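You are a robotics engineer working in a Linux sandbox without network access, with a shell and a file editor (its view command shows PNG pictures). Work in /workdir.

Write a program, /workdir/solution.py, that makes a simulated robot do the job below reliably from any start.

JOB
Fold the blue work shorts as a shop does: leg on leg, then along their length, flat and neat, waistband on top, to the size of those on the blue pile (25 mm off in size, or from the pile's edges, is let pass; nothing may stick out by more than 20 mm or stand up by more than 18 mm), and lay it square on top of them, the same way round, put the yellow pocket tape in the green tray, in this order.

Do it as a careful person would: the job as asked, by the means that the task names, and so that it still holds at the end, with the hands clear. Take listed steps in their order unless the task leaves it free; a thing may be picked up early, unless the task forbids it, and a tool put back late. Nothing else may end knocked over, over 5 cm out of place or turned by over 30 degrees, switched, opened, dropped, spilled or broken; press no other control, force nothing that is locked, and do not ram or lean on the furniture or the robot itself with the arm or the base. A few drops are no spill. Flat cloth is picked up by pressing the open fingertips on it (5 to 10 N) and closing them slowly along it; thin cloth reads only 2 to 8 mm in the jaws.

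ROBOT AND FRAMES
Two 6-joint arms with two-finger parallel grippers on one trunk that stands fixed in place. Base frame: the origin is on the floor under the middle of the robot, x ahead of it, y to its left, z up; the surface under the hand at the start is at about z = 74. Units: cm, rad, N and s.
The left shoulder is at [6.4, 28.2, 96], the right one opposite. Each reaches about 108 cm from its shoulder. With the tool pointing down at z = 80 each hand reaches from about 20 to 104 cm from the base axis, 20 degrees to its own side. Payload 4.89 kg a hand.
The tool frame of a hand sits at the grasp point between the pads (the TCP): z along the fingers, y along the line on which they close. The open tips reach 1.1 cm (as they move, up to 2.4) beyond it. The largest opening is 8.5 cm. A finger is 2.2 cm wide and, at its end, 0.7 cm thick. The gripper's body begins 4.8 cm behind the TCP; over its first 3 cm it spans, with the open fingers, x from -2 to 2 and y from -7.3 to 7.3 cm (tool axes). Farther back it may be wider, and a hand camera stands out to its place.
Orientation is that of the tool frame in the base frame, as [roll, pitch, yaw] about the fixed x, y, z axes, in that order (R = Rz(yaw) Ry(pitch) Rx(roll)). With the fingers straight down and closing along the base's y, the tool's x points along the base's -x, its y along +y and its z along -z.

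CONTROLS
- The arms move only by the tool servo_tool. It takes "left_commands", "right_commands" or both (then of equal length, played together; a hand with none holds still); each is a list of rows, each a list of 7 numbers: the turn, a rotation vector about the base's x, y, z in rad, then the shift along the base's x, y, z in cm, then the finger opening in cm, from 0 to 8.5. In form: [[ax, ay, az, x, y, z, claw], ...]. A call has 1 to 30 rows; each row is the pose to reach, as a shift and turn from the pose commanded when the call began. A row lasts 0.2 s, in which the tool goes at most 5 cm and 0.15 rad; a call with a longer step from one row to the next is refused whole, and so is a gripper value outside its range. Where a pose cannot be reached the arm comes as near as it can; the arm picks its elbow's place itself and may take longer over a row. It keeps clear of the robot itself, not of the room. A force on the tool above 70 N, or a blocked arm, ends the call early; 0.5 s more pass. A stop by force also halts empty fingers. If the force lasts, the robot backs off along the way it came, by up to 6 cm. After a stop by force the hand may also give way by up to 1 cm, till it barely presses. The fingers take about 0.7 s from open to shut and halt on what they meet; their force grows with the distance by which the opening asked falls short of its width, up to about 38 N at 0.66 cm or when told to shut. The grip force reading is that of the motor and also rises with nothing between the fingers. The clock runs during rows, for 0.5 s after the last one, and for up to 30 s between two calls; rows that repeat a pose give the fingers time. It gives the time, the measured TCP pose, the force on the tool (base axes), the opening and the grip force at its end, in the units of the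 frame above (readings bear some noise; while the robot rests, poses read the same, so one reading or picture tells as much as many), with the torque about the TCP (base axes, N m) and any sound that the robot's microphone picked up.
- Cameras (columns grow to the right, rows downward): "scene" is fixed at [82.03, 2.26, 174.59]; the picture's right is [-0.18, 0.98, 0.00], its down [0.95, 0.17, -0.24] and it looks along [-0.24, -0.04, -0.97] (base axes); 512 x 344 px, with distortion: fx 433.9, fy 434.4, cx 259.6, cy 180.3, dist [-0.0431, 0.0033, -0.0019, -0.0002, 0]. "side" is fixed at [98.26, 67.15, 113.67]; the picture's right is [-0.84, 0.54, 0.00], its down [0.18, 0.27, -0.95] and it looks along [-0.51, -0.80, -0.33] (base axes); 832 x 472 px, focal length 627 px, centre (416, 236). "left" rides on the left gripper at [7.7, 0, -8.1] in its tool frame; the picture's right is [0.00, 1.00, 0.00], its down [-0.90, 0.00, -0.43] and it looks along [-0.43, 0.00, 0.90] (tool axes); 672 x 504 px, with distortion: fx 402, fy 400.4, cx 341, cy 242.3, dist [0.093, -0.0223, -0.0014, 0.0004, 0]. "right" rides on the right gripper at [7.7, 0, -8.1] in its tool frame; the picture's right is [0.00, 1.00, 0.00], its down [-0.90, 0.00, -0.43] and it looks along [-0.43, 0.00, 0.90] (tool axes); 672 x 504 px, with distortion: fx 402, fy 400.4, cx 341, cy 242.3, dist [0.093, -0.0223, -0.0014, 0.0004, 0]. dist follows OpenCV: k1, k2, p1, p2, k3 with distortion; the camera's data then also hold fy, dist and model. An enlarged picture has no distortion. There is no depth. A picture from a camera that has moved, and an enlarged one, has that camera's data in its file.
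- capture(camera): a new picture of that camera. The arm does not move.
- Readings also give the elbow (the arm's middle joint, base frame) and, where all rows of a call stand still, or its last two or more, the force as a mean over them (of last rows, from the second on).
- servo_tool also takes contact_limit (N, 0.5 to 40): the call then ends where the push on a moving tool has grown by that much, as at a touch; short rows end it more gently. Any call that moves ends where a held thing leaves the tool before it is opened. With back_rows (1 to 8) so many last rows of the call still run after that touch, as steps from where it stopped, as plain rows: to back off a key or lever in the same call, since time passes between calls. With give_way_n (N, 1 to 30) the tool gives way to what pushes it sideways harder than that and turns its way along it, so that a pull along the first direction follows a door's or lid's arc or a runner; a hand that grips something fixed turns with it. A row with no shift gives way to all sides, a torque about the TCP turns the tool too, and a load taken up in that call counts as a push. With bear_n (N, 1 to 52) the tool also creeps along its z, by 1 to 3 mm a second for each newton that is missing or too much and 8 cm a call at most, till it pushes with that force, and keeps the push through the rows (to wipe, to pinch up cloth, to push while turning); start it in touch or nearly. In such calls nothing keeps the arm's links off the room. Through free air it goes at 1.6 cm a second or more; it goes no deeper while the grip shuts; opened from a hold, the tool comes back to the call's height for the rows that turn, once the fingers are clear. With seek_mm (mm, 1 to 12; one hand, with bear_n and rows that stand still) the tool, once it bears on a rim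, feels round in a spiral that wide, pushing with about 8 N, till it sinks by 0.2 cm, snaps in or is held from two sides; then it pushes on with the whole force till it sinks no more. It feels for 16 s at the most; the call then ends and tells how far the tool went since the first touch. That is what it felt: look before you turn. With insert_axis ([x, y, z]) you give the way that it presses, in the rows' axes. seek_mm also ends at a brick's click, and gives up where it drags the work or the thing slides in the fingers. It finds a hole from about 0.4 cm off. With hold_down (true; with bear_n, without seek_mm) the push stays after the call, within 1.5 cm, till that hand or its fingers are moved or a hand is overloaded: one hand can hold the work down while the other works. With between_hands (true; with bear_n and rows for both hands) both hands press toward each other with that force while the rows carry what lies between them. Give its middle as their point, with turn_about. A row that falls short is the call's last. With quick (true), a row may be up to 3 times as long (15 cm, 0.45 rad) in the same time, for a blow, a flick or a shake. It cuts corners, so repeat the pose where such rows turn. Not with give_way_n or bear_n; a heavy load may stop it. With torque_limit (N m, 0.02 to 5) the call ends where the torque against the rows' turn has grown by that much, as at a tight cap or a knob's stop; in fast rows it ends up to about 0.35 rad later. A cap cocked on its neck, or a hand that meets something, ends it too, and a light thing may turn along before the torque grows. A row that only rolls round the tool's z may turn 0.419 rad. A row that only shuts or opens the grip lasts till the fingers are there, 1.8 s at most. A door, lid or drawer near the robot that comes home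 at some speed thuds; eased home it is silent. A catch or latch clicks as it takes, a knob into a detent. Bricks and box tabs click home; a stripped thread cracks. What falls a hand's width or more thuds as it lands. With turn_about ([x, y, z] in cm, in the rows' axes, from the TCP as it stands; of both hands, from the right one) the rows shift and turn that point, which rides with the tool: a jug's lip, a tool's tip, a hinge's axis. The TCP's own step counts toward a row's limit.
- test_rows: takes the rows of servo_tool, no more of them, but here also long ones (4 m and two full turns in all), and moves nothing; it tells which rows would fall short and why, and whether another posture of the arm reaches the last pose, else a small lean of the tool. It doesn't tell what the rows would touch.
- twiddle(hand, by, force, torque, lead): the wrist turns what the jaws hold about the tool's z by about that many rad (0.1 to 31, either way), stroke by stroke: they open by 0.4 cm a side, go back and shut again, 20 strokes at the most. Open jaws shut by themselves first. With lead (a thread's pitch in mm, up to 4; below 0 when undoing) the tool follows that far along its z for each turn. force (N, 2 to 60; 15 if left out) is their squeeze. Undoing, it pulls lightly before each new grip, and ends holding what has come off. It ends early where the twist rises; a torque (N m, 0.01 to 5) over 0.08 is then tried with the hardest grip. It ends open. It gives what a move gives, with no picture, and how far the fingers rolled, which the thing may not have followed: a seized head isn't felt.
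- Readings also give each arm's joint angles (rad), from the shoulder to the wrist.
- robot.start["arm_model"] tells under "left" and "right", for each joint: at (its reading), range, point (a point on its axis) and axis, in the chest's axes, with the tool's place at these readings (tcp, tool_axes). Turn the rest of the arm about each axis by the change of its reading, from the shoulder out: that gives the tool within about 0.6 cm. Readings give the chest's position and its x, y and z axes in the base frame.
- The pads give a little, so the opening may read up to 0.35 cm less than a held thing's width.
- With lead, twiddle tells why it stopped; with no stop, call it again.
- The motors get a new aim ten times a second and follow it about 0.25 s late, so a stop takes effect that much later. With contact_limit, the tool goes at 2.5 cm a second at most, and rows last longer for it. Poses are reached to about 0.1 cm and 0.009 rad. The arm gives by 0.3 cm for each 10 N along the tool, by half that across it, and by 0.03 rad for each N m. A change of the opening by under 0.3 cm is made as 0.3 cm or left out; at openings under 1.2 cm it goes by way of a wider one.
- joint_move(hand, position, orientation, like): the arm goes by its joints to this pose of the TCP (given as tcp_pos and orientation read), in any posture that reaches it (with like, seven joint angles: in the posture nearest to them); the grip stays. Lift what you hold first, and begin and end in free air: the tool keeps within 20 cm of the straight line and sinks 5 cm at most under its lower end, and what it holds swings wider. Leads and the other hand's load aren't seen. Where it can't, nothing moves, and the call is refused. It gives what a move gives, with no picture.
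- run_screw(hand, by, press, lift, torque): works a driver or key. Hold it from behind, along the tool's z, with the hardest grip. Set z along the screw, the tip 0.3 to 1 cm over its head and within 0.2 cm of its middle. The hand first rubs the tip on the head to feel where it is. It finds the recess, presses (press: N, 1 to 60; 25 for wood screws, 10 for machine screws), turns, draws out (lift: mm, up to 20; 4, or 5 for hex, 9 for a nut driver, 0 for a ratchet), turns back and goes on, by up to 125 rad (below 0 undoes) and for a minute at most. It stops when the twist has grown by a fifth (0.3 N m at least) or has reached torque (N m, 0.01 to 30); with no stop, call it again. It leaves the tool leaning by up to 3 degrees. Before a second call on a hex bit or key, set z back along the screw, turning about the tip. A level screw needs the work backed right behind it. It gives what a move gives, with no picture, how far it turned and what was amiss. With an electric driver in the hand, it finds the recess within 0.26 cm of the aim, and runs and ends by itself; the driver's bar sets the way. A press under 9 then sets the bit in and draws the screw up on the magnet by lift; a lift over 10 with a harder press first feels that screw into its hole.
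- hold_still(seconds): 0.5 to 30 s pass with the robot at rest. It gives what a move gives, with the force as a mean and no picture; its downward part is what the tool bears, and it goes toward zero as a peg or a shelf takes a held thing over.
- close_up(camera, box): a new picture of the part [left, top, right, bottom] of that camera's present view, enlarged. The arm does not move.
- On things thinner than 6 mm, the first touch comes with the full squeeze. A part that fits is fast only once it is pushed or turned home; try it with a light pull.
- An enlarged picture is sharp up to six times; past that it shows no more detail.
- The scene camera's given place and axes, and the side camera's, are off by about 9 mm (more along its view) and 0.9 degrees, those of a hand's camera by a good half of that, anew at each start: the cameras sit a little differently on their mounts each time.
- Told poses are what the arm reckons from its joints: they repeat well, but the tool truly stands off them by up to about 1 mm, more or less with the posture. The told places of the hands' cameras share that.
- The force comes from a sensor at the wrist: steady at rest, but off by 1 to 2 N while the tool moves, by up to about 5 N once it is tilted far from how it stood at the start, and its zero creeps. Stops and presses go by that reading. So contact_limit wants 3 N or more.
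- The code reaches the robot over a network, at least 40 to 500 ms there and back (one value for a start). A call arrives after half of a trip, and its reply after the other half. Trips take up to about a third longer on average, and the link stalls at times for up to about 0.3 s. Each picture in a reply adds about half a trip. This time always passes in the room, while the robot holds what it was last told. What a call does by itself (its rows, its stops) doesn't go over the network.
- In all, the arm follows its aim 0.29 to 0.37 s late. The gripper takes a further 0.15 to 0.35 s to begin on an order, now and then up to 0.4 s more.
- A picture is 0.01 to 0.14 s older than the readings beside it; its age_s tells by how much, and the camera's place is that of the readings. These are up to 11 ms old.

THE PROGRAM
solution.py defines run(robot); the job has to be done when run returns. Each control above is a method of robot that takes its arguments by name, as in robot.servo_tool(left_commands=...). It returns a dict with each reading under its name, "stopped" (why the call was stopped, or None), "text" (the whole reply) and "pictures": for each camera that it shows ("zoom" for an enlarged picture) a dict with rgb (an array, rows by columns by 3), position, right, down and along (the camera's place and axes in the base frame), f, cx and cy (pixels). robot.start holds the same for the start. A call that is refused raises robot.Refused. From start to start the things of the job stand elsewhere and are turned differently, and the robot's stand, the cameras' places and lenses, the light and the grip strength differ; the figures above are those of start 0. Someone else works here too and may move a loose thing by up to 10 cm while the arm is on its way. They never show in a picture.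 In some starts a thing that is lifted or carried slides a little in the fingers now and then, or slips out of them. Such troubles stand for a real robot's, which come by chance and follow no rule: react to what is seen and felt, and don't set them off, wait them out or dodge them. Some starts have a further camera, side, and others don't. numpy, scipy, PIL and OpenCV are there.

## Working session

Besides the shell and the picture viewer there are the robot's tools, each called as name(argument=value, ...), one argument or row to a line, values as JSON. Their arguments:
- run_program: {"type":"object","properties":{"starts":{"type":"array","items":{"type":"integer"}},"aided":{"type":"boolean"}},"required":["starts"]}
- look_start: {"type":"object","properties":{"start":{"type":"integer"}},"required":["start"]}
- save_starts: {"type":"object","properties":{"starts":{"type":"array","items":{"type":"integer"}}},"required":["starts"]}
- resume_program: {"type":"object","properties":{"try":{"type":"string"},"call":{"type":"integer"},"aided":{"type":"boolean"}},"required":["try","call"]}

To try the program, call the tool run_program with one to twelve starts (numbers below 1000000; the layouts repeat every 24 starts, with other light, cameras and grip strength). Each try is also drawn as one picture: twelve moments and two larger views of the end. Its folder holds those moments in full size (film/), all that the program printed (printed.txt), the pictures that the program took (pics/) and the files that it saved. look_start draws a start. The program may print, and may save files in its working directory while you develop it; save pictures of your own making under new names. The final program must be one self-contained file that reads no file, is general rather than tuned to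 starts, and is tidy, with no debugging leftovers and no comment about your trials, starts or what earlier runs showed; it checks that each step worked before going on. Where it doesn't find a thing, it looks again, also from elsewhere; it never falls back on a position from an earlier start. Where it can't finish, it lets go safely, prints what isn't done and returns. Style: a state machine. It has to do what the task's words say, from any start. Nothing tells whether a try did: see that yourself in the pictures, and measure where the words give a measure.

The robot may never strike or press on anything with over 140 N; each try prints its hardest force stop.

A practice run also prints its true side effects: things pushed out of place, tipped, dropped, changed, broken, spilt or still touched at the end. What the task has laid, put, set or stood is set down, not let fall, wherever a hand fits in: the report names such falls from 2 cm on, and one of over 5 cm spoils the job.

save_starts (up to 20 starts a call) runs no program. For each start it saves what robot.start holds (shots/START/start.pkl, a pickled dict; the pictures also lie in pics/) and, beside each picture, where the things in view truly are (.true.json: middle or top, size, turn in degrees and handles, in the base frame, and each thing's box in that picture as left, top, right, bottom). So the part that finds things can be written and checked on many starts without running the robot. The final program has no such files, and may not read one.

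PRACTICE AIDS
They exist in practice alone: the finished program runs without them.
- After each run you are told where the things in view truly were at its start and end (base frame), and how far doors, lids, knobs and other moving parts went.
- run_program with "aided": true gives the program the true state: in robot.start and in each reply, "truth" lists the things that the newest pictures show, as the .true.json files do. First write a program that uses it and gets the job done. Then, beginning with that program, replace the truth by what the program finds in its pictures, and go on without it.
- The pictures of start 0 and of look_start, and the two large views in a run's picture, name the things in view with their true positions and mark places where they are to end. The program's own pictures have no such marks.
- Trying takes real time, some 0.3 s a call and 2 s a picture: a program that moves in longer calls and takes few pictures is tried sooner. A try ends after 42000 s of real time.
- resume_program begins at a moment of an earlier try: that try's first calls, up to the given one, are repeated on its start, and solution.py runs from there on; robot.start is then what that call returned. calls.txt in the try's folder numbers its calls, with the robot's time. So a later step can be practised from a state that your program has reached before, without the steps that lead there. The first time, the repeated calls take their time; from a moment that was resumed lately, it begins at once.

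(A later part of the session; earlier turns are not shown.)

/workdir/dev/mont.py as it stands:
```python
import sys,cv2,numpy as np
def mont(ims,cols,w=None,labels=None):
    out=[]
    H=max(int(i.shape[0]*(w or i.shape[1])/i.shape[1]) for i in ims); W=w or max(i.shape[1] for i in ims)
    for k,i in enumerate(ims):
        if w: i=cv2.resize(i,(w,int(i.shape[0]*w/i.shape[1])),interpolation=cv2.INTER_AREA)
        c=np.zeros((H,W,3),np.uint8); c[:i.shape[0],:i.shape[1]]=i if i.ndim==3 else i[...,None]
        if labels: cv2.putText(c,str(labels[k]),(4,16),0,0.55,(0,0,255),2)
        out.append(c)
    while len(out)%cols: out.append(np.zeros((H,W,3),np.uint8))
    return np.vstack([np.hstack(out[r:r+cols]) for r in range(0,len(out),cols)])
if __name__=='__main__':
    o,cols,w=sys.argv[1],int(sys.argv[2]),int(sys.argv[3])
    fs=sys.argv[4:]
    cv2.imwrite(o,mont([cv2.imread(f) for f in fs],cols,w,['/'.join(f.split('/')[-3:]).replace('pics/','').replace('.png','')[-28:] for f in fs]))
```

```bash
cd /workdir; cat dev/off.py; cat runs/011_start36/log.txt | cut -c1-230 | sed -n 1,140p
```

```text
import sys,pickle,glob,re; sys.path.insert(0,'/workdir/dev')
from core import *
from mont import mont
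np.set_printoptions(precision=1,suppress=True,linewidth=220)
S0=pickle.load(open('/workdir/shots/3/start.pkl','rb'))
ARM={h:Arm(S0,h) for h in HANDS}
def cap(f):
    p=pickle.load(open(f,'rb')); p['rgb']=cv2.imdecode(p['rgb'],1); s=p['state']
    p['hidden']=robot_mask(p,p['camera'],{h:(ARM[h],np.array(s[h+'_tcp_pos']),Rotation.from_euler('xyz',s[h+'_orientation']).as_matrix(),s[h+'_opening']) for h in HANDS})
    return remounted(p,p['mounting']) if 'mounting' in p else p
def caps(run): return sorted(glob.glob(f'/workdir/runs/{run}/**/cap*.pkl',recursive=True))
def show(img):
    "grid image -> robot's view (x up, y left), BGR"
    if img.ndim==2: img=np.dstack([img.astype(np.uint8)*255]*3)
    return np.ascontiguousarray(img.transpose(1,0,2)[::-1,::-1,::-1])
def poly(img,pts,col,closed=True,w=1): cv2.polylines(img,[Grid.cells(pts).reshape(-1,1,2)],closed,col,w)
def dot(img,p,col,r=4): cv2.circle(img,tuple(int(v) for v in Grid.cells(np.asarray(p)[:2])),r,col,-1)
def ortho_of(ps,z=74.7,box=(35,125,-55,65),scale=1,own=True):
    img=np.zeros(Grid.SHAPE+(3,),np.uint8)
    for p in ps:
        v=TopView(p,z); img[v.seen]=v.rgb[v.seen]
    img=(255*(img/255.)**0.7).astype(np.uint8)
    if own:
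        for t in ps[-1]['truth'] or []:
            if 'own_corners' in t:
                for k,c in enumerate(t['own_corners']+[t['neck']]): dot(img,c,[(255,0,0),(255,0,0),(0,255,0),(0,255,0),(255,255,0)][k],3)
    (c0,r0),(c1,r1)=Grid.cells((box[0],box[2])),Grid.cells((box[1],box[3]))
    return show(img[r0:r1,c0:c1])
def groups(run):
    G=[]
    for f in caps(run):
        p=cap(f); p['n']=int(f[-7:-4])
        if G and G[-1][-1]['tag']==p['tag'] and G[-1][-1]['n']==p['n']-1: G[-1].append(p)
        else: G.append([p])
    return G
def raw(p):
    im=(255*(p['rgb']/255.)**0.7).astype(np.uint8)[...,::-1]
    return np.ascontiguousarray(im[::-1,::-1] if p['camera'] in HANDS and np.array(p['down'])[2]>0.3 else im)
def zoom(p,c,half=22,z=75.0,px=18,gain=2.0,ticks=True):
    "top view around c, x up / y left, ticks each 10 cm"
    hx,hy=(half,half) if np.isscalar(half) else half
    X,Y=np.meshgrid(c[0]+hx-np.arange(int(2*hx*px))/px,c[1]+hy-np.arange(int(2*hy*px))/px,indexing='ij')
    ps=p if isinstance(p,list) else [p]; out=np.zeros(X.shape+(3,),np.uint8)
    for q in ps:
        pix,d=project(q,np.dstack([X,Y,np.full(X.shape,z)]))
        ok=cv2.remap(np.uint8(~q['hidden']),pix,None,cv2.INTER_NEAREST).astype(bool)&(d>1)
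        if len(ps)==1: ok[:]=True
        out[ok]=cv2.remap(q['rgb'],pix,None,cv2.INTER_CUBIC)[ok]
    im=np.ascontiguousarray((255*(1-np.exp(-gain*out/255.)) /(1-np.exp(-gain))).astype(np.uint8)[...,::-1])
    if ticks:
        for x in range(0,140,10):
            for y in range(-80,80,10):
                u,v=int((c[1]+hy-y)*px),int((c[0]+hx-x)*px); cv2.drawMarker(im,(u,v),(0,0,255),0,5)
                if 0<v<im.shape[0] and 0<=u<10*px: cv2.putText(im,str(x),(2,v),0,0.4,(0,0,255),1)
                if 0<u<im.shape[1] and 0<=v<10*px: cv2.putText(im,str(y),(u,10),0,0.4,(0,0,255),1)
    for t in ps[-1]['truth'] or []:
        if 'own_corners' in t:
            for k,q in enumerate(t['own_corners']+[t['neck']]): cv2.circle(im,(int((c[1]+hy-q[1])*px),int((c[0]+hx-q[0])*px)),4,[(0,0,255),(0,128,255),(0,255,0),(0,160,0),(0,255,255)][k],-1)
    return im
== SURVEY
  #1 rows 4 wall 4 t 1.5  L [ 46.  27. 128.] F[-0.9  0.3 -0.1] o8.50 R [ 46. -27. 128.] F[-0.6 -0.6 -0.5] o8.50
       own [[80.3, 13.6, 74.1], [82.9, -3.8, 74.1], [77.7, 6.8, 76.1], [80.6, 8.1, 76.8]] neck [81.6, 13.3, 76.4] top 82.0 open 0.21
  #2 capture left SURVEY
  #3 capture right SURVEY
  #4 rows 3 wall 12 t 3.3  L [ 58.  27. 134.] F[ 0.3 -0.7  0.1] o8.50 R [ 58.1 -27.1 134. ] F[0.5 1.1 0. ] o8.50
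       own [[80.3, 13.6, 74.1], [82.9, -3.8, 74.1], [77.7, 6.8, 76.1], [80.6, 8.1, 76.8]] neck [81.6, 13.3, 76.4] top 82.0 open 0.21
  #5 capture left SURVEY
  #6 capture right SURVEY
== CALIBRATE
  #7 rows 5 wall 24 t 6.5  L [ 66.5  32.5 113.7] F[-1.5  0.  -0.2] o8.50 R [ 58.6 -33.2 113.7] F[-0.1 -0.4  2.7] o8.50
       own [[80.3, 13.6, 74.1], [82.9, -3.8, 74.1], [77.7, 6.8, 76.1], [80.6, 8.1, 76.8]] neck [81.6, 13.3, 76.4] top 82.0 open 0.21
  #8 capture left CALIBRATE
  #9 capture right CALIBRATE
  #10 rows 8 wall 34 t 9.3  L [65.7 39.5 95.6] F[0.  1.3 0.4] o8.50 R [ 57.6 -40.   95.7] F[-0.7 -0.7 -2.1] o8.50
       own [[80.3, 13.6, 74.1], [82.9, -3.8, 74.1], [77.7, 6.8, 76.1], [80.6, 8.1, 76.8]] neck [81.6, 13.3, 76.4] top 82.0 open 0.21
  #11 capture left CALIBRATE
  #12 capture right CALIBRATE
mount {'left': [0.17, -0.08, -0.0, 0.07, 0.23, -0.05], 'right': [-0.17, 0.27, 0.29, 0.32, 0.29, 0.09]} pile [ 73.3 -18.2] -17.31181915900686 tray [ 55.4 -35.9] 90.0 tape [63.4 36.1] table [78.4 -6.4] 0.0 [30.8 54.8]
[{'name': 'yellow pocket tape', 'centre': [63.5, 36.3, 75.4], 'size': [5.0, 4.8, 2.8], 'yaw': 55.0, 'tilt': 0, 'foot_top_z': [74.0, 76.8]}, {'name': 'green tray', 'top': [55.5, -36.0, 74.4], 'size': [13.0, 7.6], 'yaw': -90.0}, {'n
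== PARK_TAPE
  #13 rows 5 wall 45 t 12.4  L [67.7 36.6 97.7] F[-0.7  0.8  0.2] o8.50
       own [[80.3, 13.6, 74.1], [82.9, -3.8, 74.1], [77.7, 6.8, 76.1], [80.6, 8.1, 76.8]] neck [81.6, 13.3, 76.4] top 82.0 open 0.21
  #14 capture left PARK_TAPE
  #15 rows 4 wall 51 t 14.2  L [63.4 36.2 80.9] F[-0.3  0.1  0.2] o8.50
       own [[80.3, 13.6, 74.1], [82.9, -3.8, 74.1], [77.7, 6.8, 76.1], [80.6, 8.1, 76.8]] neck [81.6, 13.3, 76.4] top 82.0 open 0.21
  #16 rows 5 wall 56 t 16.7  L [63.5 36.3 76.6] F[-0.7  0.2  0.7] o8.50
       own [[80.3, 13.6, 74.1], [82.9, -3.8, 74.1], [77.7, 6.8, 76.1], [80.6, 8.1, 76.8]] neck [81.6, 13.3, 76.4] top 82.0 open 0.21
  #17 rows 1 wall 61 t 18.4  L [63.5 36.3 76.6] F[-0.6  0.3  0.9] o4.72
       own [[80.3, 13.6, 74.1], [82.9, -3.8, 74.1], [77.7, 6.8, 76.1], [80.6, 8.1, 76.8]] neck [81.6, 13.3, 76.4] top 82.0 open 0.21
  #18 rows 17 wall 77 t 22.6  L [ 53.  -21.6  77.9] F[-0.1  0.6 -0.2] o4.72
       own [[80.3, 13.6, 74.1], [82.9, -3.8, 74.1], [77.7, 6.8, 76.1], [80.6, 8.1, 76.8]] neck [81.6, 13.3, 76.4] top 82.0 open 0.21
  #19 rows 3 wall 83 t 24.3 stopped in row 3 (left hand): the force on the tool changed by as much as was asked; the commanded pose now li L [ 53.  -21.5  76.6] F[-0.2  0.   0.8] o4.72
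       own [[80.3, 13.6, 74.1], [82.9, -3.8, 74.1], [77.7, 6.8, 76.1], [80.6, 8.1, 76.8]] neck [81.6, 13.3, 76.4] top 82.0 open 0.21
  #20 rows 6 wall 89 t 26.3  L [ 53.  -21.5  82.8] F[-0.2  0.2 -0.2] o6.12
       own [[80.3, 13.6, 74.1], [82.9, -3.8, 74.1], [77.7, 6.8, 76.1], [80.6, 8.1, 76.8]] neck [81.6, 13.3, 76.4] top 82.0 open 0.21
== INSPECT
  #21 rows 8 wall 94 t 28.8  L [ 68.   22.  122.8] F[ 0.1 -0.1  0.1] o8.50 R [ 68.4 -13.1 122.9] F[-0.5 -0.3 -0.6] o8.50
       own [[80.3, 13.6, 74.1], [82.9, -3.8, 74.1], [77.7, 6.8, 76.1], [80.6, 8.1, 76.8]] neck [81.6, 13.3, 76.4] top 82.0 open 0.21
  #22 capture left INSPECT
  #23 capture right INSPECT
area 533.375 waist None
== LIFT_HEAP
  #24 rows 8 wall 114 t 31.7  L [64.9  7.8 76.7] F[0.  0.4 0.8] o4.52
       own [[80.3, 13.6, 74.1], [82.9, -3.8, 74.1], [77.7, 6.8, 76.1], [80.6, 8.1, 76.8]] neck [81.6, 13.3, 76.4] top 82.0 open 0.21
  #25 rows 12 wall 430 t 41.1  L [65.1  7.8 76.8] F[-0.2 -0.9  6.8] o0.74
       own [[79.7, 13.7, 74.1], [82.9, -3.8, 74.1], [77.6, 6.8, 76.1], [80.3, 8.1, 76.8]] neck [81.2, 13.4, 76.5] top 81.9 open 0.2
  #26 rows 2 wall 480 t 42.8  L [64.9  7.8 80.3] F[ 0.2  0.4 -0.5] o0.47
       own [[78.9, 13.6, 74.1], [82.9, -3.8, 74.1], [77.3, 6.7, 76.1], [79.9, 8.1, 76.8]] neck [80.5, 13.5, 76.4] top 81.9 open 0.2
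== TAKE_TAIL
  #27 rows 30 wall 647 t 49.6  L [ 69.  39. 101.] F[-0.8 -0.5 -0.8] o0.47 R [ 44. -46. 116.] F[-0.4 -0.3 -0.1] o8.50
       own [[70.0, 46.4, 84.8], [60.2, 12.4, 74.2], [70.3, 15.1, 74.1], [74.8, 20.6, 74.1]] neck [78.9, 12.4, 74.3] top 100.7 open 0.3
  #28 rows 8 wall 705 t 52.1  L [ 69.  39. 101.] F[ 0.   0.3 -0.5] o0.47 R [ 65.8   2.4 111.8] F[-0.8 -0.2  0.4] o8.50
       own [[69.7, 45.3, 84.3], [60.2, 12.4, 74.2], [70.3, 15.1, 74.1], [74.8, 20.6, 74.1]] neck [78.9, 12.4, 74.4] top 100.6 open 0.3
  #29 capture right TAKE_TAIL
  #30 rows 7 wall 780 t 54.5  R [66.3  7.8 76.7] F[-0.8  0.   2.9] o4.52
       own [[69.5, 45.4, 84.3], [60.2, 12.4, 74.2], [70.3, 15.1, 74.1], [74.8, 20.6, 74.1]] neck [79.0, 12.5, 74.3] top 100.6 open 0.3
  #31 rows 12 wall 921 t 58.5  R [66.5  7.8 77.2] F[ 0.7 -0.6  7.5] o0.62
       own [[69.6, 45.4, 84.3], [61.2, 11.0, 74.2], [70.3, 15.2, 74.1], [74.8, 20.6, 74.1]] neck [79.0, 12.5, 74.3] top 100.6 open 0.29
  #32 rows 2 wall 965 t 59.6  R [66.1  7.8 80.3] F[-0.6  0.1 -0.2] o0.59
       own [[69.6, 45.4, 84.3], [61.4, 10.1, 74.2], [70.3, 15.2, 74.1], [74.8, 20.6, 74.1]] neck [79.0, 12.5, 74.3] top 100.6 open 0.29
== SPREAD
  #33 rows 7 wall 1049 t 62.1  L [ 76.   32.8 117.2] F[ 0.2 -1.1 -0.7] o0.47 R [ 76.   -4.8 117.2] F[ 0.9  2.5 -1. ] o0.59
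       own [[76.1, 39.1, 102.1], [77.5, -4.4, 108.5], [75.0, -5.3, 85.5], [80.0, 24.7, 74.5]] neck [78.3, 8.2, 79.9] top 117.4 open 0.13
  #34 rows 17 wall 1127 t 64.5 stopped in row 5 (left hand): the force on the tool changed by as much as was asked; the commanded pose now li L [ 76.   36.  117.2] F[ 0.1 -3.9 -1.1] o0.47 R [ 76.   -7.9 117.1] F[ 1.1  4.9 -0.9] o0
       own [[79.7, 43.3, 102.0], [77.5, -7.6, 108.1], [78.5, -0.3, 85.2], [75.0, 22.4, 79.4]] neck [79.0, 14.4, 84.1] top 117.2 open 0.15
  #35 rows 17 wall 1267 t 68.7  L [53.  35.3 77. ] F[ 0.9 -1.1  3.9] o0.47 R [53.1 -7.2 77.4] F[ 2.4  1.3 12.4] o0.51
       own [[63.8, 42.2, 74.1], [57.6, -7.5, 74.2], [72.2, -3.7, 74.5], [88.5, 17.3, 74.6]] neck [84.8, 10.5, 74.5] top 78.7 open 0.57
  #36 rows 9 wall 1378 t 72.2  L [53.  35.3 76.6] F[0.3 1.1 0.3] o5.58 R [53.1 -7.3 76.8] F[-0.5  0.4  0.6] o5.58
       own [[63.8, 42.2, 74.1], [58.2, -7.4, 74.3], [72.2, -3.7, 74.5], [88.6, 17.3, 74.4]] neck [84.8, 10.5, 74.5] top 78.6 open 0.58
  #37 rows 2 wall 1403 t 73.3  L [53.1 35.3 81.6] F[-0.5  0.3 -0.8] o5.58 R [53.1 -7.3 81.8] F[-0.3 -0.1  0.3] o5.58
       own [[63.8, 42.2, 74.1], [58.1, -7.4, 74.3], [72.2, -3.7, 74.4], [88.6, 17.3, 74.4]] neck [84.8, 10.5, 74.5] top 78.6 open 0.58
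== INSPECT
  #38 rows 7 wall 1409 t 75.6  L [ 66.3  28.9 123.8] F[-0.8  1.  -0.2] o8.50 R [ 63.8  -5.  123.4] F[-1.4 -0.3 -0.6] o8.50
       own [[63.8, 42.2, 74.1], [58.1, -7.4, 74.3], [72.2, -3.7, 74.4], [88.6, 17.3, 74.4]] neck [84.8, 10.5, 74.5] top 78.6 open 0.58
  #39 capture left INSPECT
  #40 capture right INSPECT
area 1426.3125 waist None
== REGRIP
  #41 rows 10 wall 1438 t 79.5  L [62.5 42.4 76.7] F[-0.1  0.3  0.4] o4.56 R [56.8 -8.8 76.8] F[-0.4 -0.3  4. ] o4.52
       own [[63.5, 42.1, 74.1], [58.1, -7.4, 74.2], [72.2, -3.7, 74.4], [88.6, 17.3, 74.4]] neck [84.8, 10.5, 74.5] top 78.6 open 0.59
  #42 rows 12 wall 1725 t 89.4  L [62.6 42.4 76.6] F[0.4 0.1 7.1] o0.74 R [56.9 -8.8 77. ] F[-0.2  0.2  7.8] o0.35
       own [[62.5, 41.6, 74.1], [58.6, -7.2, 74.3], [72.1, -4.1, 74.5], [88.6, 17.3, 74.4]] neck [84.7, 10.3, 74.5] top 78.2 open 0.58
  #43 rows 3 wall 1792 t 91.3  L [62.3 41.3 80.5] F[-0.2  0.7  0.1] o0.20 R [56.9 -7.8 80.4] F[-0.3  0.  -0.5] o0.35
       own [[62.0, 41.5, 74.4], [58.7, -6.9, 74.4], [72.1, -4.1, 74.5], [88.6, 17.3, 74.4]] neck [84.7, 10.3, 74.6] top 79.8 open 0.57
== SPREAD
  #44 rows 7 wall 1852 t 93.6  L [ 76.   38.7 117.2] F[ 0.8 -1.  -0.6] o0.20 R [ 76.  -10.7 117.2] F[ 1.2  2.1 -0.9] o0.35
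       own [[74.9, 39.5, 108.9], [77.3, -15.9, 101.2], [85.9, -12.1, 88.0], [86.0, 21.8, 77.4]] neck [82.5, 4.2, 79.9] top 116.9 open 0.23
  #45 rows 11 wall 1928 t 96.3 stopped in row 6 (right hand): the force on the tool changed by as much as was asked; the commanded pose now l L [ 76.   42.7 117. ] F[ 1.2 -4.  -0.9] o0.20 R [ 75.9 -14.6 117.1] F[ 0.9  4.5 -1. ] o0
       own [[74.2, 41.6, 109.4], [76.0, -19.1, 100.7], [77.7, -12.6, 86.7], [79.0, 21.7, 78.8]] neck [75.3, 5.0, 82.0] top 116.8 open 0.17
  #46 rows 17 wall 2052 t 100.5  L [53.1 42.  77.1] F[ 1.5 -1.6  6.8] o0.20 R [ 53.1 -13.9  77.1] F[2.2 2.  7.6] o0.35
       own [[59.5, 42.6, 74.3], [65.3, -18.0, 74.4], [77.8, -13.7, 75.2], [89.6, 21.7, 76.0]] neck [84.9, 3.6, 74.4] top 77.8 open 0.65
  #47 rows 9 wall 2167 t 104.8  L [53.1 42.  76.2] F[-0.3  0.6  1. ] o5.58 R [ 53.1 -14.   76.5] F[-0.5  0.1  1.3] o5.54
       own [[61.5, 42.4, 74.4], [65.5, -17.8, 74.4], [77.8, -13.7, 75.3], [89.7, 21.7, 75.9]] neck [84.9, 3.5, 74.4] top 78.0 open 0.64
  #48 rows 2 wall 2186 t 105.9  L [53.1 42.  81.1] F[0.4 0.9 0. ] o5.58 R [ 53.1 -14.   81.5] F[-0.1  0.1 -0.3] o5.54
       own [[60.5, 42.3, 74.3], [65.5, -17.8, 74.4], [77.8, -13.7, 75.3], [89.7, 21.7, 75.9]] neck [84.9, 3.5, 74.4] top 78.0 open 0.65
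== INSPECT
  #49 rows 10 wall 2195 t 108.7  L [ 66.4  28.9 123.8] F[-0.6  0.9  0. ] o8.46 R [ 63.8  -5.  123.5] F[-0.6 -0.9 -0.8] o8.50
       own [[60.5, 42.3, 74.3], [65.5, -17.8, 74.4], [77.8, -13.7, 75.3], [89.7, 21.7, 75.9]] neck [84.9, 3.5, 74.4] top 78.0 open 0.65
  #50 capture left INSPECT
  #51 capture right INSPECT
area 1568.1875 waist Waist(seam=(array([78.8,  6.8]), array([56.8, 12.5])), grips=[(array([85.2, 21.2]), array([ 0.9, -0.4])), (array([ 74.9, -10.2]), array([ 1. , -0.3]))], whole=True)
== OPEN_OUT
  #52 rows 9 wall 2219 t 112.0  L [86.1 20.8 76.7] F[0.3 0.4 0.6] o4.49 R [ 75.8 -10.5  76.7] F[-0.2  0.2  0.8] o4.52
       own [[60.5, 42.3, 74.3], [65.5, -17.8, 74.4], [77.8, -13.9, 74.7], [89.8, 21.4, 74.9]] neck [84.9, 3.5, 74.4] top 78.0 open 0.65
  #53 rows 12 wall 2524 t 121.8  L [86.2 20.8 76.7] F[-2.2  0.9  7.2] o0.43 R [ 75.9 -10.5  76.7] F[-1.3  1.4  7.4] o0.47
       own [[60.5, 42.2, 74.3], [65.2, -18.0, 74.5], [76.7, -13.4, 74.6], [88.6, 21.3, 75.2]] neck [85.0, 3.7, 74.3] top 77.6 open 0.64
  #54 rows 3 wall 2566 t 123.2  L [85.7 19.6 80.3] F[-0.1  0.9 -0.5] o0.43 R [76.2 -9.3 80.3] F[-0.1 -0.3 -0.3] o0.47
       own [[60.6, 42.2, 74.3], [65.2, -18.0, 74.5], [77.3, -12.0, 77.4], [88.0, 20.2, 77.8]] neck [85.1, 3.7, 74.4] top 79.3 open 0.63
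  #55 rows 19 wall 2699 t 128.0  L [ 37.   24.  125.1] F[ 0.1  0.8 -0.9] o0.43 R [ 37.   -4.  125.1] F[ 0.2  0.2 -1.7] o0.47
       own [[36.1, 29.2, 79.5], [34.9, -13.2, 80.2], [38.8, -6.1, 122.2], [39.1, 25.3, 122.5]] neck [41.6, 10.1, 115.6] top 124.0 open 0.17
  #56 rows 6 wall 2759 t 130.3 stopped in row 5 (right hand): the force on the tool changed by as much as was asked; the commanded pose now l L [ 37.   27.  125.1] F[-0.1 -2.  -1.2] o0.43 R [ 37.   -7.1 125. ] F[-0.2  2.2 -1. ] o0
       own [[32.6, 31.4, 79.6], [36.1, -15.8, 80.0], [38.9, -9.0, 122.2], [39.1, 28.2, 122.7]] neck [39.8, 10.0, 120.8] top 124.1 open 0.12
  #57 rows 20 wall 2902 t 135.4  L [95.  26.8 76.9] F[-0.7  0.1  0.6] o0.43 R [94.5 -6.8 76.9] F[0.3 0.4 3.3] o0.43
       own [[52.9, 39.4, 74.9], [52.6, -18.3, 75.5], [96.9, -8.7, 74.7], [97.1, 27.9, 75.2]] neck [98.6, 10.0, 74.3] top 76.7 open 0.92
  #58 rows 9 wall 2996 t 139.1  L [95.1 26.8 76.3] F[-1.   0.4  3.5] o5.58 R [94.6 -6.8 76.8] F[0.2 0.2 3.1] o5.54
       own [[52.9, 39.4, 74.8], [52.6, -18.3, 75.5], [96.7, -9.4, 74.9], [99.5, 28.0, 75.2]] neck [98.8, 9.6, 74.3] top 76.7 open 0.93
  #59 rows 2 wall 3019 t 140.2  L [95.1 26.8 81. ] F[ 0.   0.5 -0.2] o5.58 R [93.6 -7.  81.4] F[ 0.2  0.9 -0.5] o5.50
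       own [[52.9, 39.4, 74.8], [52.6, -18.3, 75.5], [97.6, -9.1, 74.7], [99.3, 28.0, 75.3]] neck [98.9, 9.7, 74.3] top 76.7 open 0.93
== INSPECT
  #60 rows 9 wall 3025 t 142.9  L [ 66.9  25.6 123.6] F[-0.1  0.9  0.1] o8.46 R [ 64.2  -9.5 122.9] F[-0.5 -0.4 -0.5] o8.50
       own [[52.9, 39.4, 74.8], [52.6, -18.3, 75.5], [97.6, -9.1, 74.7], [99.3, 28.0, 75.3]] neck [98.9, 9.7, 74.3] top 76.7 open 0.93
  #61 capture left INSPECT
  #62 capture right INSPECT
area 2247.0 waist Waist(seam=(array([93.3, 10.2]), array([70.4, 10.4])), grips=[(array([95.7, 26.7]), array([ 1. , -0.2])), (array([94.1, -6.7]), array([1., 0.]))], whole=True)
== LEG_ON_LEG
  #63 rows 9 wall 3043 t 146.2  L [95.5 10.2 76.8] F[ 0.7 -0.2  0.7] o4.49 R [72.5 10.4 76.9] F[1.  0.9 0.9] o4.52
       own [[52.9, 39.4, 74.8], [52.6, -18.3, 75.5], [97.6, -9.1, 74.7], [99.3, 28.0, 75.3]] neck [98.9, 9.7, 74.3] top 76.7 open 0.93
  #64 rows 12 wall 3275 t 154.5  L [95.8 10.1 76.9] F[2.  0.3 7.7] o0.82 R [72.6 10.4 76.9] F[-0.3  0.7  7.5] o0.43
       own [[53.7, 38.2, 74.7], [53.2, -17.3, 75.5], [98.5, -7.5, 74.7], [99.4, 26.4, 75.3]] neck [98.5, 10.0, 76.2] top 76.7 open 0.9
  #65 rows 2 wall 3332 t 156.2  L [95.5 10.2 80.4] F[ 0.3 -0.1 -0.3] o0.47 R [72.3 10.4 80.5] F[ 0.7  1.2 -0.6] o0.39
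       own [[54.0, 37.7, 74.7], [53.4, -17.1, 75.5], [98.4, -6.1, 74.8], [99.0, 25.2, 75.3]] neck [98.2, 10.3, 79.7] top 79.9 open 0.87
  #66 rows 26 wall 3508 t 162.2  L [ 58.1 -26.2 130.6] F[-0.1  1.3 -2.5] o0.47 R [ 41.6 -16.3 116.8] F[3.8 2.7 3.9] o0.39
       own [[44.4, -16.9, 79.9], [41.7, -20.1, 80.1], [68.2, -33.1, 114.8], [67.1, -30.0, 114.5]] neck [60.5, -27.6, 130.9] top 130.9 open 0.1
  #67 rows 27 wall 3725 t 169.3  L [91.5 33.  80.8] F[0.  1.8 0.9] o2.57 R [65.  28.2 81.4] F[2.4 2.7 3.2] o2.61
       own [[49.9, -2.4, 74.1], [49.1, -2.2, 76.2], [94.9, 10.3, 77.2], [94.3, 11.6, 75.4]] neck [94.1, 29.1, 75.0] top 77.6 open 0.48
doubled [95. 30.] 5.0 C [-1.0, 0.8, 75.0] W [-1.8, 19.6, 77.2] [-2.3, 18.3, 75.4] H [-47.8, 28.3, 74.1] [-48.5, 28.1, 76.2] top 77.6 box [[-47.4, 2.6], [-47.6, 29.4], [-1.8, 19.6], [-1.0, 0.8]] twist {'left': 3.3306690738754696e-1
== CHECK_LEGS
  #68 rows 11 wall 3729 t 170.5  L [91.5 33.  88. ] F[-0.2  2.   0.5] o2.57 R [64.5 27.8 84.8] F[2.1 2.8 3.4] o2.61
     ! right hand out of reach, approached as far as the arm can: row 2 (row 2: the arm would meet the other arm; short by 3.2 cm and 0.0 rad)
```

```bash
cd /workdir; ls runs/009_start13 | head -50; grep -n "def tail\|def trail\|def take_tail\|def heap\|def lift_heap" -A42 dev/e5.py | head -130
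```

```text
calls.txt
cap002.pkl
cap003.pkl
cap005.pkl
cap006.pkl
cap008.pkl
cap013.pkl
cap014.pkl
cap018.pkl
cap023.pkl
cap024.pkl
cap028.pkl
cap031.pkl
cap032.pkl
cap033.pkl
cap036.pkl
cap037.pkl
cap039.pkl
cap040.pkl
cap043.pkl
cap044.pkl
cap045.pkl
cap048.pkl
cap049.pkl
cap052.pkl
cap053.pkl
cap055.pkl
cap056.pkl
cap057.pkl
cap059.pkl
cap060.pkl
cap062.pkl
cap063.pkl
cap064.pkl
cap065.pkl
cap069.pkl
cap070.pkl
film
film.png
log.txt
pics
printed.txt
solution.py
```

```bash
cd /workdir; for r in 009_start13 009_start15 009_start3; do echo $r; grep -v "capture" runs/$r/log.txt | cut -c1-200 | awk '/heap|tail|spread|lift/{f=1} f{print; n++} n>26{exit}'; done
```

```text
009_start13
== heap
  #12 rows 26 wall 53 t 17.9  L [ 72.    6.5 115.9] F[-0.5 -0.4  0.3] o8.52 R [ 44. -46. 116.] F[-0.5 -0.6  0.7] o8.52
       own [[81.6, 12.3, 74.1], [87.8, -4.2, 74.1], [80.5, 5.1, 76.1], [83.1, 7.0, 76.8]] neck [83.0, 12.3, 76.4] top 82.0 open 0.21
== pinch1
  #15 rows 19 wall 353 t 28.4  L [68.7  3.8 83.4] F[ 0.6  0.  -1.4] o0.60
       own [[79.9, 11.8, 74.1], [87.8, -4.2, 74.1], [80.1, 4.9, 76.4], [82.3, 6.7, 76.8]] neck [81.6, 12.1, 76.3] top 82.9 open 0.2
[65.8  3.5] [1.  0.1] ok True
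lay2 [53. 16.] -0.24416285753250122
== tail
  #16 rows 30 wall 551 t 36.0  L [ 69.1  40.8 101. ] F[ 0.  -0.2 -1. ] o0.48 R [ 66.4   4.6 112.5] F[-0.5 -0.4 -0.1] o8.52
       own [[66.8, 45.2, 84.1], [62.3, 20.4, 74.1], [70.0, 12.3, 74.2], [71.6, 15.4, 74.8]] neck [73.1, 8.2, 74.4] top 100.7 open 0.28
  #17 rows 1 wall 600 t 37.8  L [ 69.  41. 101.] F[-0.2 -0.3 -0.5] o0.48 R [ 66.6   4.7 112.4] F[-0.6 -0.4  0.9] o8.52
       own [[66.8, 45.0, 84.0], [62.3, 20.4, 74.1], [70.0, 12.3, 74.2], [71.6, 15.4, 74.8]] neck [73.1, 8.2, 74.4] top 100.6 open 0.28
== pinch2
  #19 rows 21 wall 793 t 44.8  R [65.5  9.5 83.3] F[-0.6  0.7 -0.4] o0.36
       own [[66.8, 45.2, 84.0], [62.3, 20.4, 74.1], [69.9, 12.2, 74.2], [71.3, 15.3, 74.7]] neck [73.0, 8.0, 74.4] top 100.6 open 0.27
[66.   6.5] [-0.1  1. ] ok True
time: 44.8
left_tcp_pos: [69.06, 41.01, 100.97]
left_orientation: [-3.14, 0.002, 3.136]
left_wrist_force: [0.3, 0.0, -0.9]
left_wrist_torque: [-0.05, 0.03, 0.01]
left_opening: 0.48
left_finger_force: 22.4
left_joint angles: [-0.199, 0.333, 0.0, 1.52, 1.855, 1.567, -0.204]
left_elbow: [19.79, 44.12, 136.22]
right_tcp_pos: [65.54, 9.5, 83.29]
009_start15
== heap
  #12 rows 28 wall 69 t 22.7  L [ 67.4   3.3 116.3] F[0.1 0.3 0.8] o8.53 R [ 44. -46. 116.] F[ 0.2  0.1 -0.8] o8.53
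       own [[77.2, 9.8, 74.1], [77.4, -7.8, 74.1], [73.8, 3.4, 76.1], [76.8, 4.3, 76.8]] neck [78.5, 9.3, 76.4] top 82.0 open 0.21
== pinch1
  #15 rows 19 wall 226 t 30.1  L [60.8  5.6 83.3] F[ 1.   0.6 -0.6] o0.48
       own [[75.1, 9.9, 74.1], [77.4, -7.8, 74.1], [73.2, 3.4, 76.4], [75.7, 4.4, 76.7]] neck [76.8, 9.6, 76.3] top 82.9 open 0.2
[58.   6.5] [ 1.  -0.3] ok True
lay2 [57. 18.] 0.7252243161201477
== tail
  #16 rows 30 wall 460 t 38.0  L [ 72.7  43.2 101.1] F[ 0.8  0.3 -0.7] o0.48 R [ 64.2  -3.2 112.8] F[ 0.2 -0.5  0.3] o8.53
       own [[72.0, 49.1, 84.0], [68.2, 21.5, 74.1], [79.4, 20.2, 74.2], [81.4, 22.9, 74.1]] neck [83.3, 14.1, 74.4] top 100.6 open 0.3
  #17 rows 2 wall 514 t 40.4  L [ 72.7  43.1 101. ] F[ 0.8  0.1 -0.8] o0.48 R [ 68.3   5.8 112.1] F[-0.5 -0.7  0.2] o8.53
       own [[72.1, 48.9, 83.9], [68.2, 21.5, 74.1], [79.4, 20.2, 74.2], [81.4, 22.9, 74.1]] neck [83.3, 14.1, 74.4] top 100.6 open 0.3
== pinch2
  #19 rows 20 wall 721 t 48.0  R [74.  10.6 83.3] F[ 0.6 -0.1 -1.1] o0.41
       own [[72.2, 49.3, 83.9], [68.4, 20.0, 74.2], [79.4, 20.2, 74.2], [81.4, 22.9, 74.1]] neck [83.4, 14.1, 74.3] top 100.5 open 0.29
[73.8  7.5] [0.1 1. ] ok True
time: 48.0
left_tcp_pos: [72.71, 43.18, 101.04]
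left_orientation: [3.136, -0.004, -3.126]
left_wrist_force: [0.8, -0.4, -0.6]
left_wrist_torque: [0.0, 0.12, -0.08]
left_opening: 0.48
left_finger_force: 40.1
left_joint angles: [-0.218, 0.422, 0.0, 1.395, 1.813, 1.576, -0.202]
left_elbow: [23.1, 45.09, 134.79]
right_tcp_pos: [73.97, 10.55, 83.34]
009_start3
== heap
  #12 rows 30 wall 66 t 21.0  L [ 69.4   1.5 116.3] F[-0.6  0.   0.6] o8.53 R [ 44. -46. 116.] F[-0.1  0.4  0.1] o8.53
       own [[80.3, 6.5, 74.1], [78.5, -11.1, 74.1], [76.2, 0.5, 76.1], [79.3, 1.0, 76.8]] neck [81.5, 5.8, 76.4] top 82.0 open 0.21
  #13 rows 1 wall 69 t 22.1  L [ 69.5   1.5 116.3] F[-0.4  0.  -0.1] o8.53 R [ 44. -46. 116.] F[-0.8  0.7  0.4] o8.53
       own [[80.3, 6.5, 74.1], [78.5, -11.1, 74.1], [76.2, 0.5, 76.1], [79.3, 1.0, 76.8]] neck [81.5, 5.8, 76.4] top 82.0 open 0.21
== pinch1
  #16 rows 19 wall 244 t 29.4  L [64.8  4.3 83.4] F[ 0.6  0.1 -0.8] o0.43
       own [[78.2, 6.7, 74.1], [78.5, -11.1, 74.1], [75.7, 0.5, 76.6], [78.3, 1.2, 76.8]] neck [80.0, 6.3, 76.3] top 82.8 open 0.19
[62.   5.5] [ 0.9 -0.4] ok True
lay2 [57. 16.] -0.6365814208984375
== tail
  #17 rows 30 wall 462 t 37.4  L [ 73.2  40.8 101. ] F[ 0.5 -0.3 -0.7] o0.43 R [ 64.   -4.9 112.8] F[-0.5  0.   0.2] o8.53
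       own [[73.7, 45.9, 83.9], [66.3, 19.9, 74.2], [77.1, 17.3, 74.1], [80.3, 20.3, 74.1]] neck [80.6, 10.7, 74.5] top 100.4 open 0.3
  #18 rows 2 wall 499 t 38.9  L [ 73.3  40.8 101.1] F[ 0.4 -0.3 -0.7] o0.43 R [ 68.    3.5 112.1] F[-0.6 -0.5  0. ] o8.53
       own [[73.9, 46.1, 84.1], [66.3, 19.9, 74.2], [77.1, 17.3, 74.1], [80.3, 20.3, 74.1]] neck [80.6, 10.7, 74.5] top 100.5 open 0.3
== pinch2
  #20 rows 19 wall 698 t 45.5  R [69.4  9.2 83.3] F[-0.6  0.3 -0.7] o0.52
       own [[73.9, 45.9, 84.0], [66.5, 17.1, 74.2], [77.1, 17.3, 74.1], [80.2, 20.3, 74.1]] neck [80.7, 10.7, 74.4] top 100.4 open 0.28
[68.2  6.5] [0.4 0.9] ok True
time: 45.5
left_tcp_pos: [73.28, 40.77, 101.06]
left_orientation: [3.141, 0.003, 3.133]
left_wrist_force: [-0.1, -0.3, -0.5]
left_wrist_torque: [0.02, -0.04, -0.09]
left_opening: 0.43
left_finger_force: 42.6
left_joint angles: [-0.183, 0.433, 0.0, 1.379, 1.815, 1.571, -0.192]
```

```bash
cd /workdir; grep -n "'pinch1'" -B14 -A36 runs/009_start13/solution.py | cut -c1-260; sed -n 300,316p dev/skills.py
```

```text
945-        s.snap('left', 'right'); s.note_twist(pinches)
946-        return s.lift(b.move(), lift, 2.5)
947-    def go(s):
948-        b = s.body; k = s.spy.shorts()['centre'][0]
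949-        wgrip, theta, press, ftilt, kmopen = VARIANTS.get(round(k, 1), getattr(s.spy.r, 'variant', None) or VARIANTS[76.5]); theta, ftilt, kmopen = float(theta), float(ftilt), float(kmopen)
950-        log(wgrip, theta, press, ftilt, kmopen); print(wgrip, theta, press, ftilt, kmopen)
951-        s.tag('survey'); s.find_shorts(s.survey_table()); log('pile', s.pile.origin, s.pile.yaw, 'tray', s.tray, 'tape', s.tape)
952-        s.tag('tape'); spot = s.parking_place(); yaw = s.table.yaw; log('spot', spot)
953-        s.take_tape('left', yaw)
954-        m = s.carry_tape('left', spot, yaw).to({'left': s.tape_pose('left', spot, yaw, s.TAPE_Z + 0.05)}, rows=2).wait(1)
955-        m.shift(['left'], 0.1 * UP, grip=7.0).wait(3); s.tape = spot
956-        s.tag('heap'); mask = s.find_shorts(s.look({'left': b.viewpoint('left', Grid.XY[s.shorts].mean(0) - (2, 0), 52.0), 'right': s.aside('right')}, m)[:1])
957-        tip, inw, _ = min(corners(mask, 5.0), key=lambda c: c[2] + 3 * c[0] @ s.table.inward)
958-        p = s.pinch_at('left', tip + 3.0 * inw, heading(inw), 45)
959:        s.tag('pinch1'); ok = s.pinch({'left': p}); log(tip, inw, 'ok', ok)
960-        F = s.plan_lay(56.0, 48.0, 38.0); log('lay2', F.origin, F.yaw)
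961-        m = b.move().to({'left': s.held_at('left', at(p.pose.pos, 107.6), p.yaw)}, step=6.0)
962-        m.to({'left': s.held_at('left', at(F.place((16.0, 22.0)), TABLE_Z + 61.8), p.yaw)}, step=6.0).wait(2)
963-        s.tag('tail'); end = F.place((16.0, -25.0))
964-        m.to({'left': s.held_at('left', at(end, TABLE_Z + 24.6), F.yaw)}, step=5.0)
965-        pic, = s.look({'right': b.viewpoint('right', F.place((16.0, 10.0)), 48.0)}, m)
966-        mask = s.find_shorts([pic]); line = Grid.outline(mask); line = line[(line - end) @ F.b > 8.0]
967-        tip = line[np.argmax(np.linalg.norm(line - end, axis=1))]; inw = inward_at(mask, tip)
968-        for depth in (3.0, 5.0):
969-            p = s.pinch_at('right', tip + depth * inw, heading(inw), 45)
970-            s.tag('pinch2'); ok = s.pinch({'right': p}); log(tip, inw, 'ok', ok); log(b.state['text'][:900])
971-            if ok: break
972-        s.twist = {'left': -90.0, 'right': p.yaw - F.yaw - 90.0}
973-        for attempt in range(4):
974-            s.tag('stretch2'); H = 39.8 if not attempt else 46.0
975-            s.run_move(b.move().to(s.pair(s.abreast(F, s.farthest(F, 68.0, H, H + 5.0) - 22.0, min(s.span(), 56.0), H), 25.0), step=6.0))
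976-            span = s.tighten(70.0); log('span', span)
977-            s.tag('lay2'); m = s.let_go(s.lay(F, span - 1.5, H), HANDS); held = [m.end(h).tip[:2] for h in HANDS]
978-            mask = s.see(s.look_over(F.place((14.0, 0.0)), m)); r = find_waist(s.V, mask); log('waist', r[0], r[2:])
979-            if r[0] > 1.2: break
980-            own = s.own(); cs = corners(mask, 3.0); ws = [min(cs, key=lambda c: dist(c[0], w[:2])) for w in own[2:]]; log('ws', ws)
981-            if max(dist(c[0], w[:2]) for c, w in zip(ws, own[2:])) < 3.5 and dist(ws[0][0], ws[1][0]) > 19:
982-                ws.sort(key=lambda c: -c[0][1]); r = (1, (*ws, Frame((ws[0][0] + ws[1][0]) / 2, heading(ws[0][0] - ws[1][0]) - 90.0))); log('W by truth'); break
983-            if attempt == 3: return
984-            options = []
985-            for i, c in enumerate(cs):
986-                for d in cs[:i]:
987-                    if all(min(dist(e[0], q) for q in held) < 7 for e in (c, d)) or dist(c[0], d[0]) < 25: continue
988-                    o = s.two([c, d], 3.0, 30)
989-                    if o: options.append((dist(c[0], d[0]) - 0.08 * (c[2] + d[2]) - 0.05 * o[0], o[1], c, d))
990-            o = max(options, key=lambda o: o[0]); s.tag('pinchX'); log(o[0], o[2:], 'ok', s.pinch(o[1], ease=1.0))
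991-        left, right, W = r[1]; log('W', left, right)
992-        if wgrip == 'bis': got = {h: s.pinch_at(h, c[0] + 3.0 * c[1], heading(c[1]), 30) for h, c in zip(HANDS, (left, right))}
993-        else: got = {h: s.pinch_at(h, c[0] - 3.2 * W.a + 2.2 * s.arm[h].side * W.b, W.yaw + 90.0, 30) for h, c in zip(HANDS, (left, right))}
994-        s.tag('pinchW'); log('ok', s.pinch(got, ease=1.3), s.twist)
995-        F, cost = s.best_frame(np.arange(-10.0, 31.0, 5.0), [(patch((-33, 1), (-22, 22)), 200.0), (patch((-45, -33), (-22, 22)), 6.0)], patch((-70, 1), (-25, 25), 14),
    def farthest(self, frame, span, height, most):
        return next((ahead for ahead in np.arange(most, -20.0, -1.0) if self.pair(self.abreast(frame, ahead + 2.0, span, height))), 0.0)

    def tighten(self, most):
        """Draws the hands apart till the cloth is taut; returns the span."""
        tips = self.tips()
        half = unit(tips["left"] - tips["right"]) * (most - self.span()) / 2
        self.body.move().to({h: Pose(self.body.pos(h) + self.arm[h].side * half) for h in HANDS}, step=1.0).play(contact_limit=4.0)
        self.check_holds()
        return self.span()

    def lay(self, frame, span, height):
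        """Swings the hanging cloth out and draws it back onto the table."""
        far = self.farthest(frame, span, height, height + 5.0)
        move = self.body.move().to(self.pair(self.abreast(frame, far, span, height), 25.0), step=7.5)
        move.to(self.pair(self.abreast(frame, 3.0, span, 3.1)), step=5.5)
        return move.to(self.pair(self.abreast(frame, 0.0, span, 0.7)), rows=2)
```

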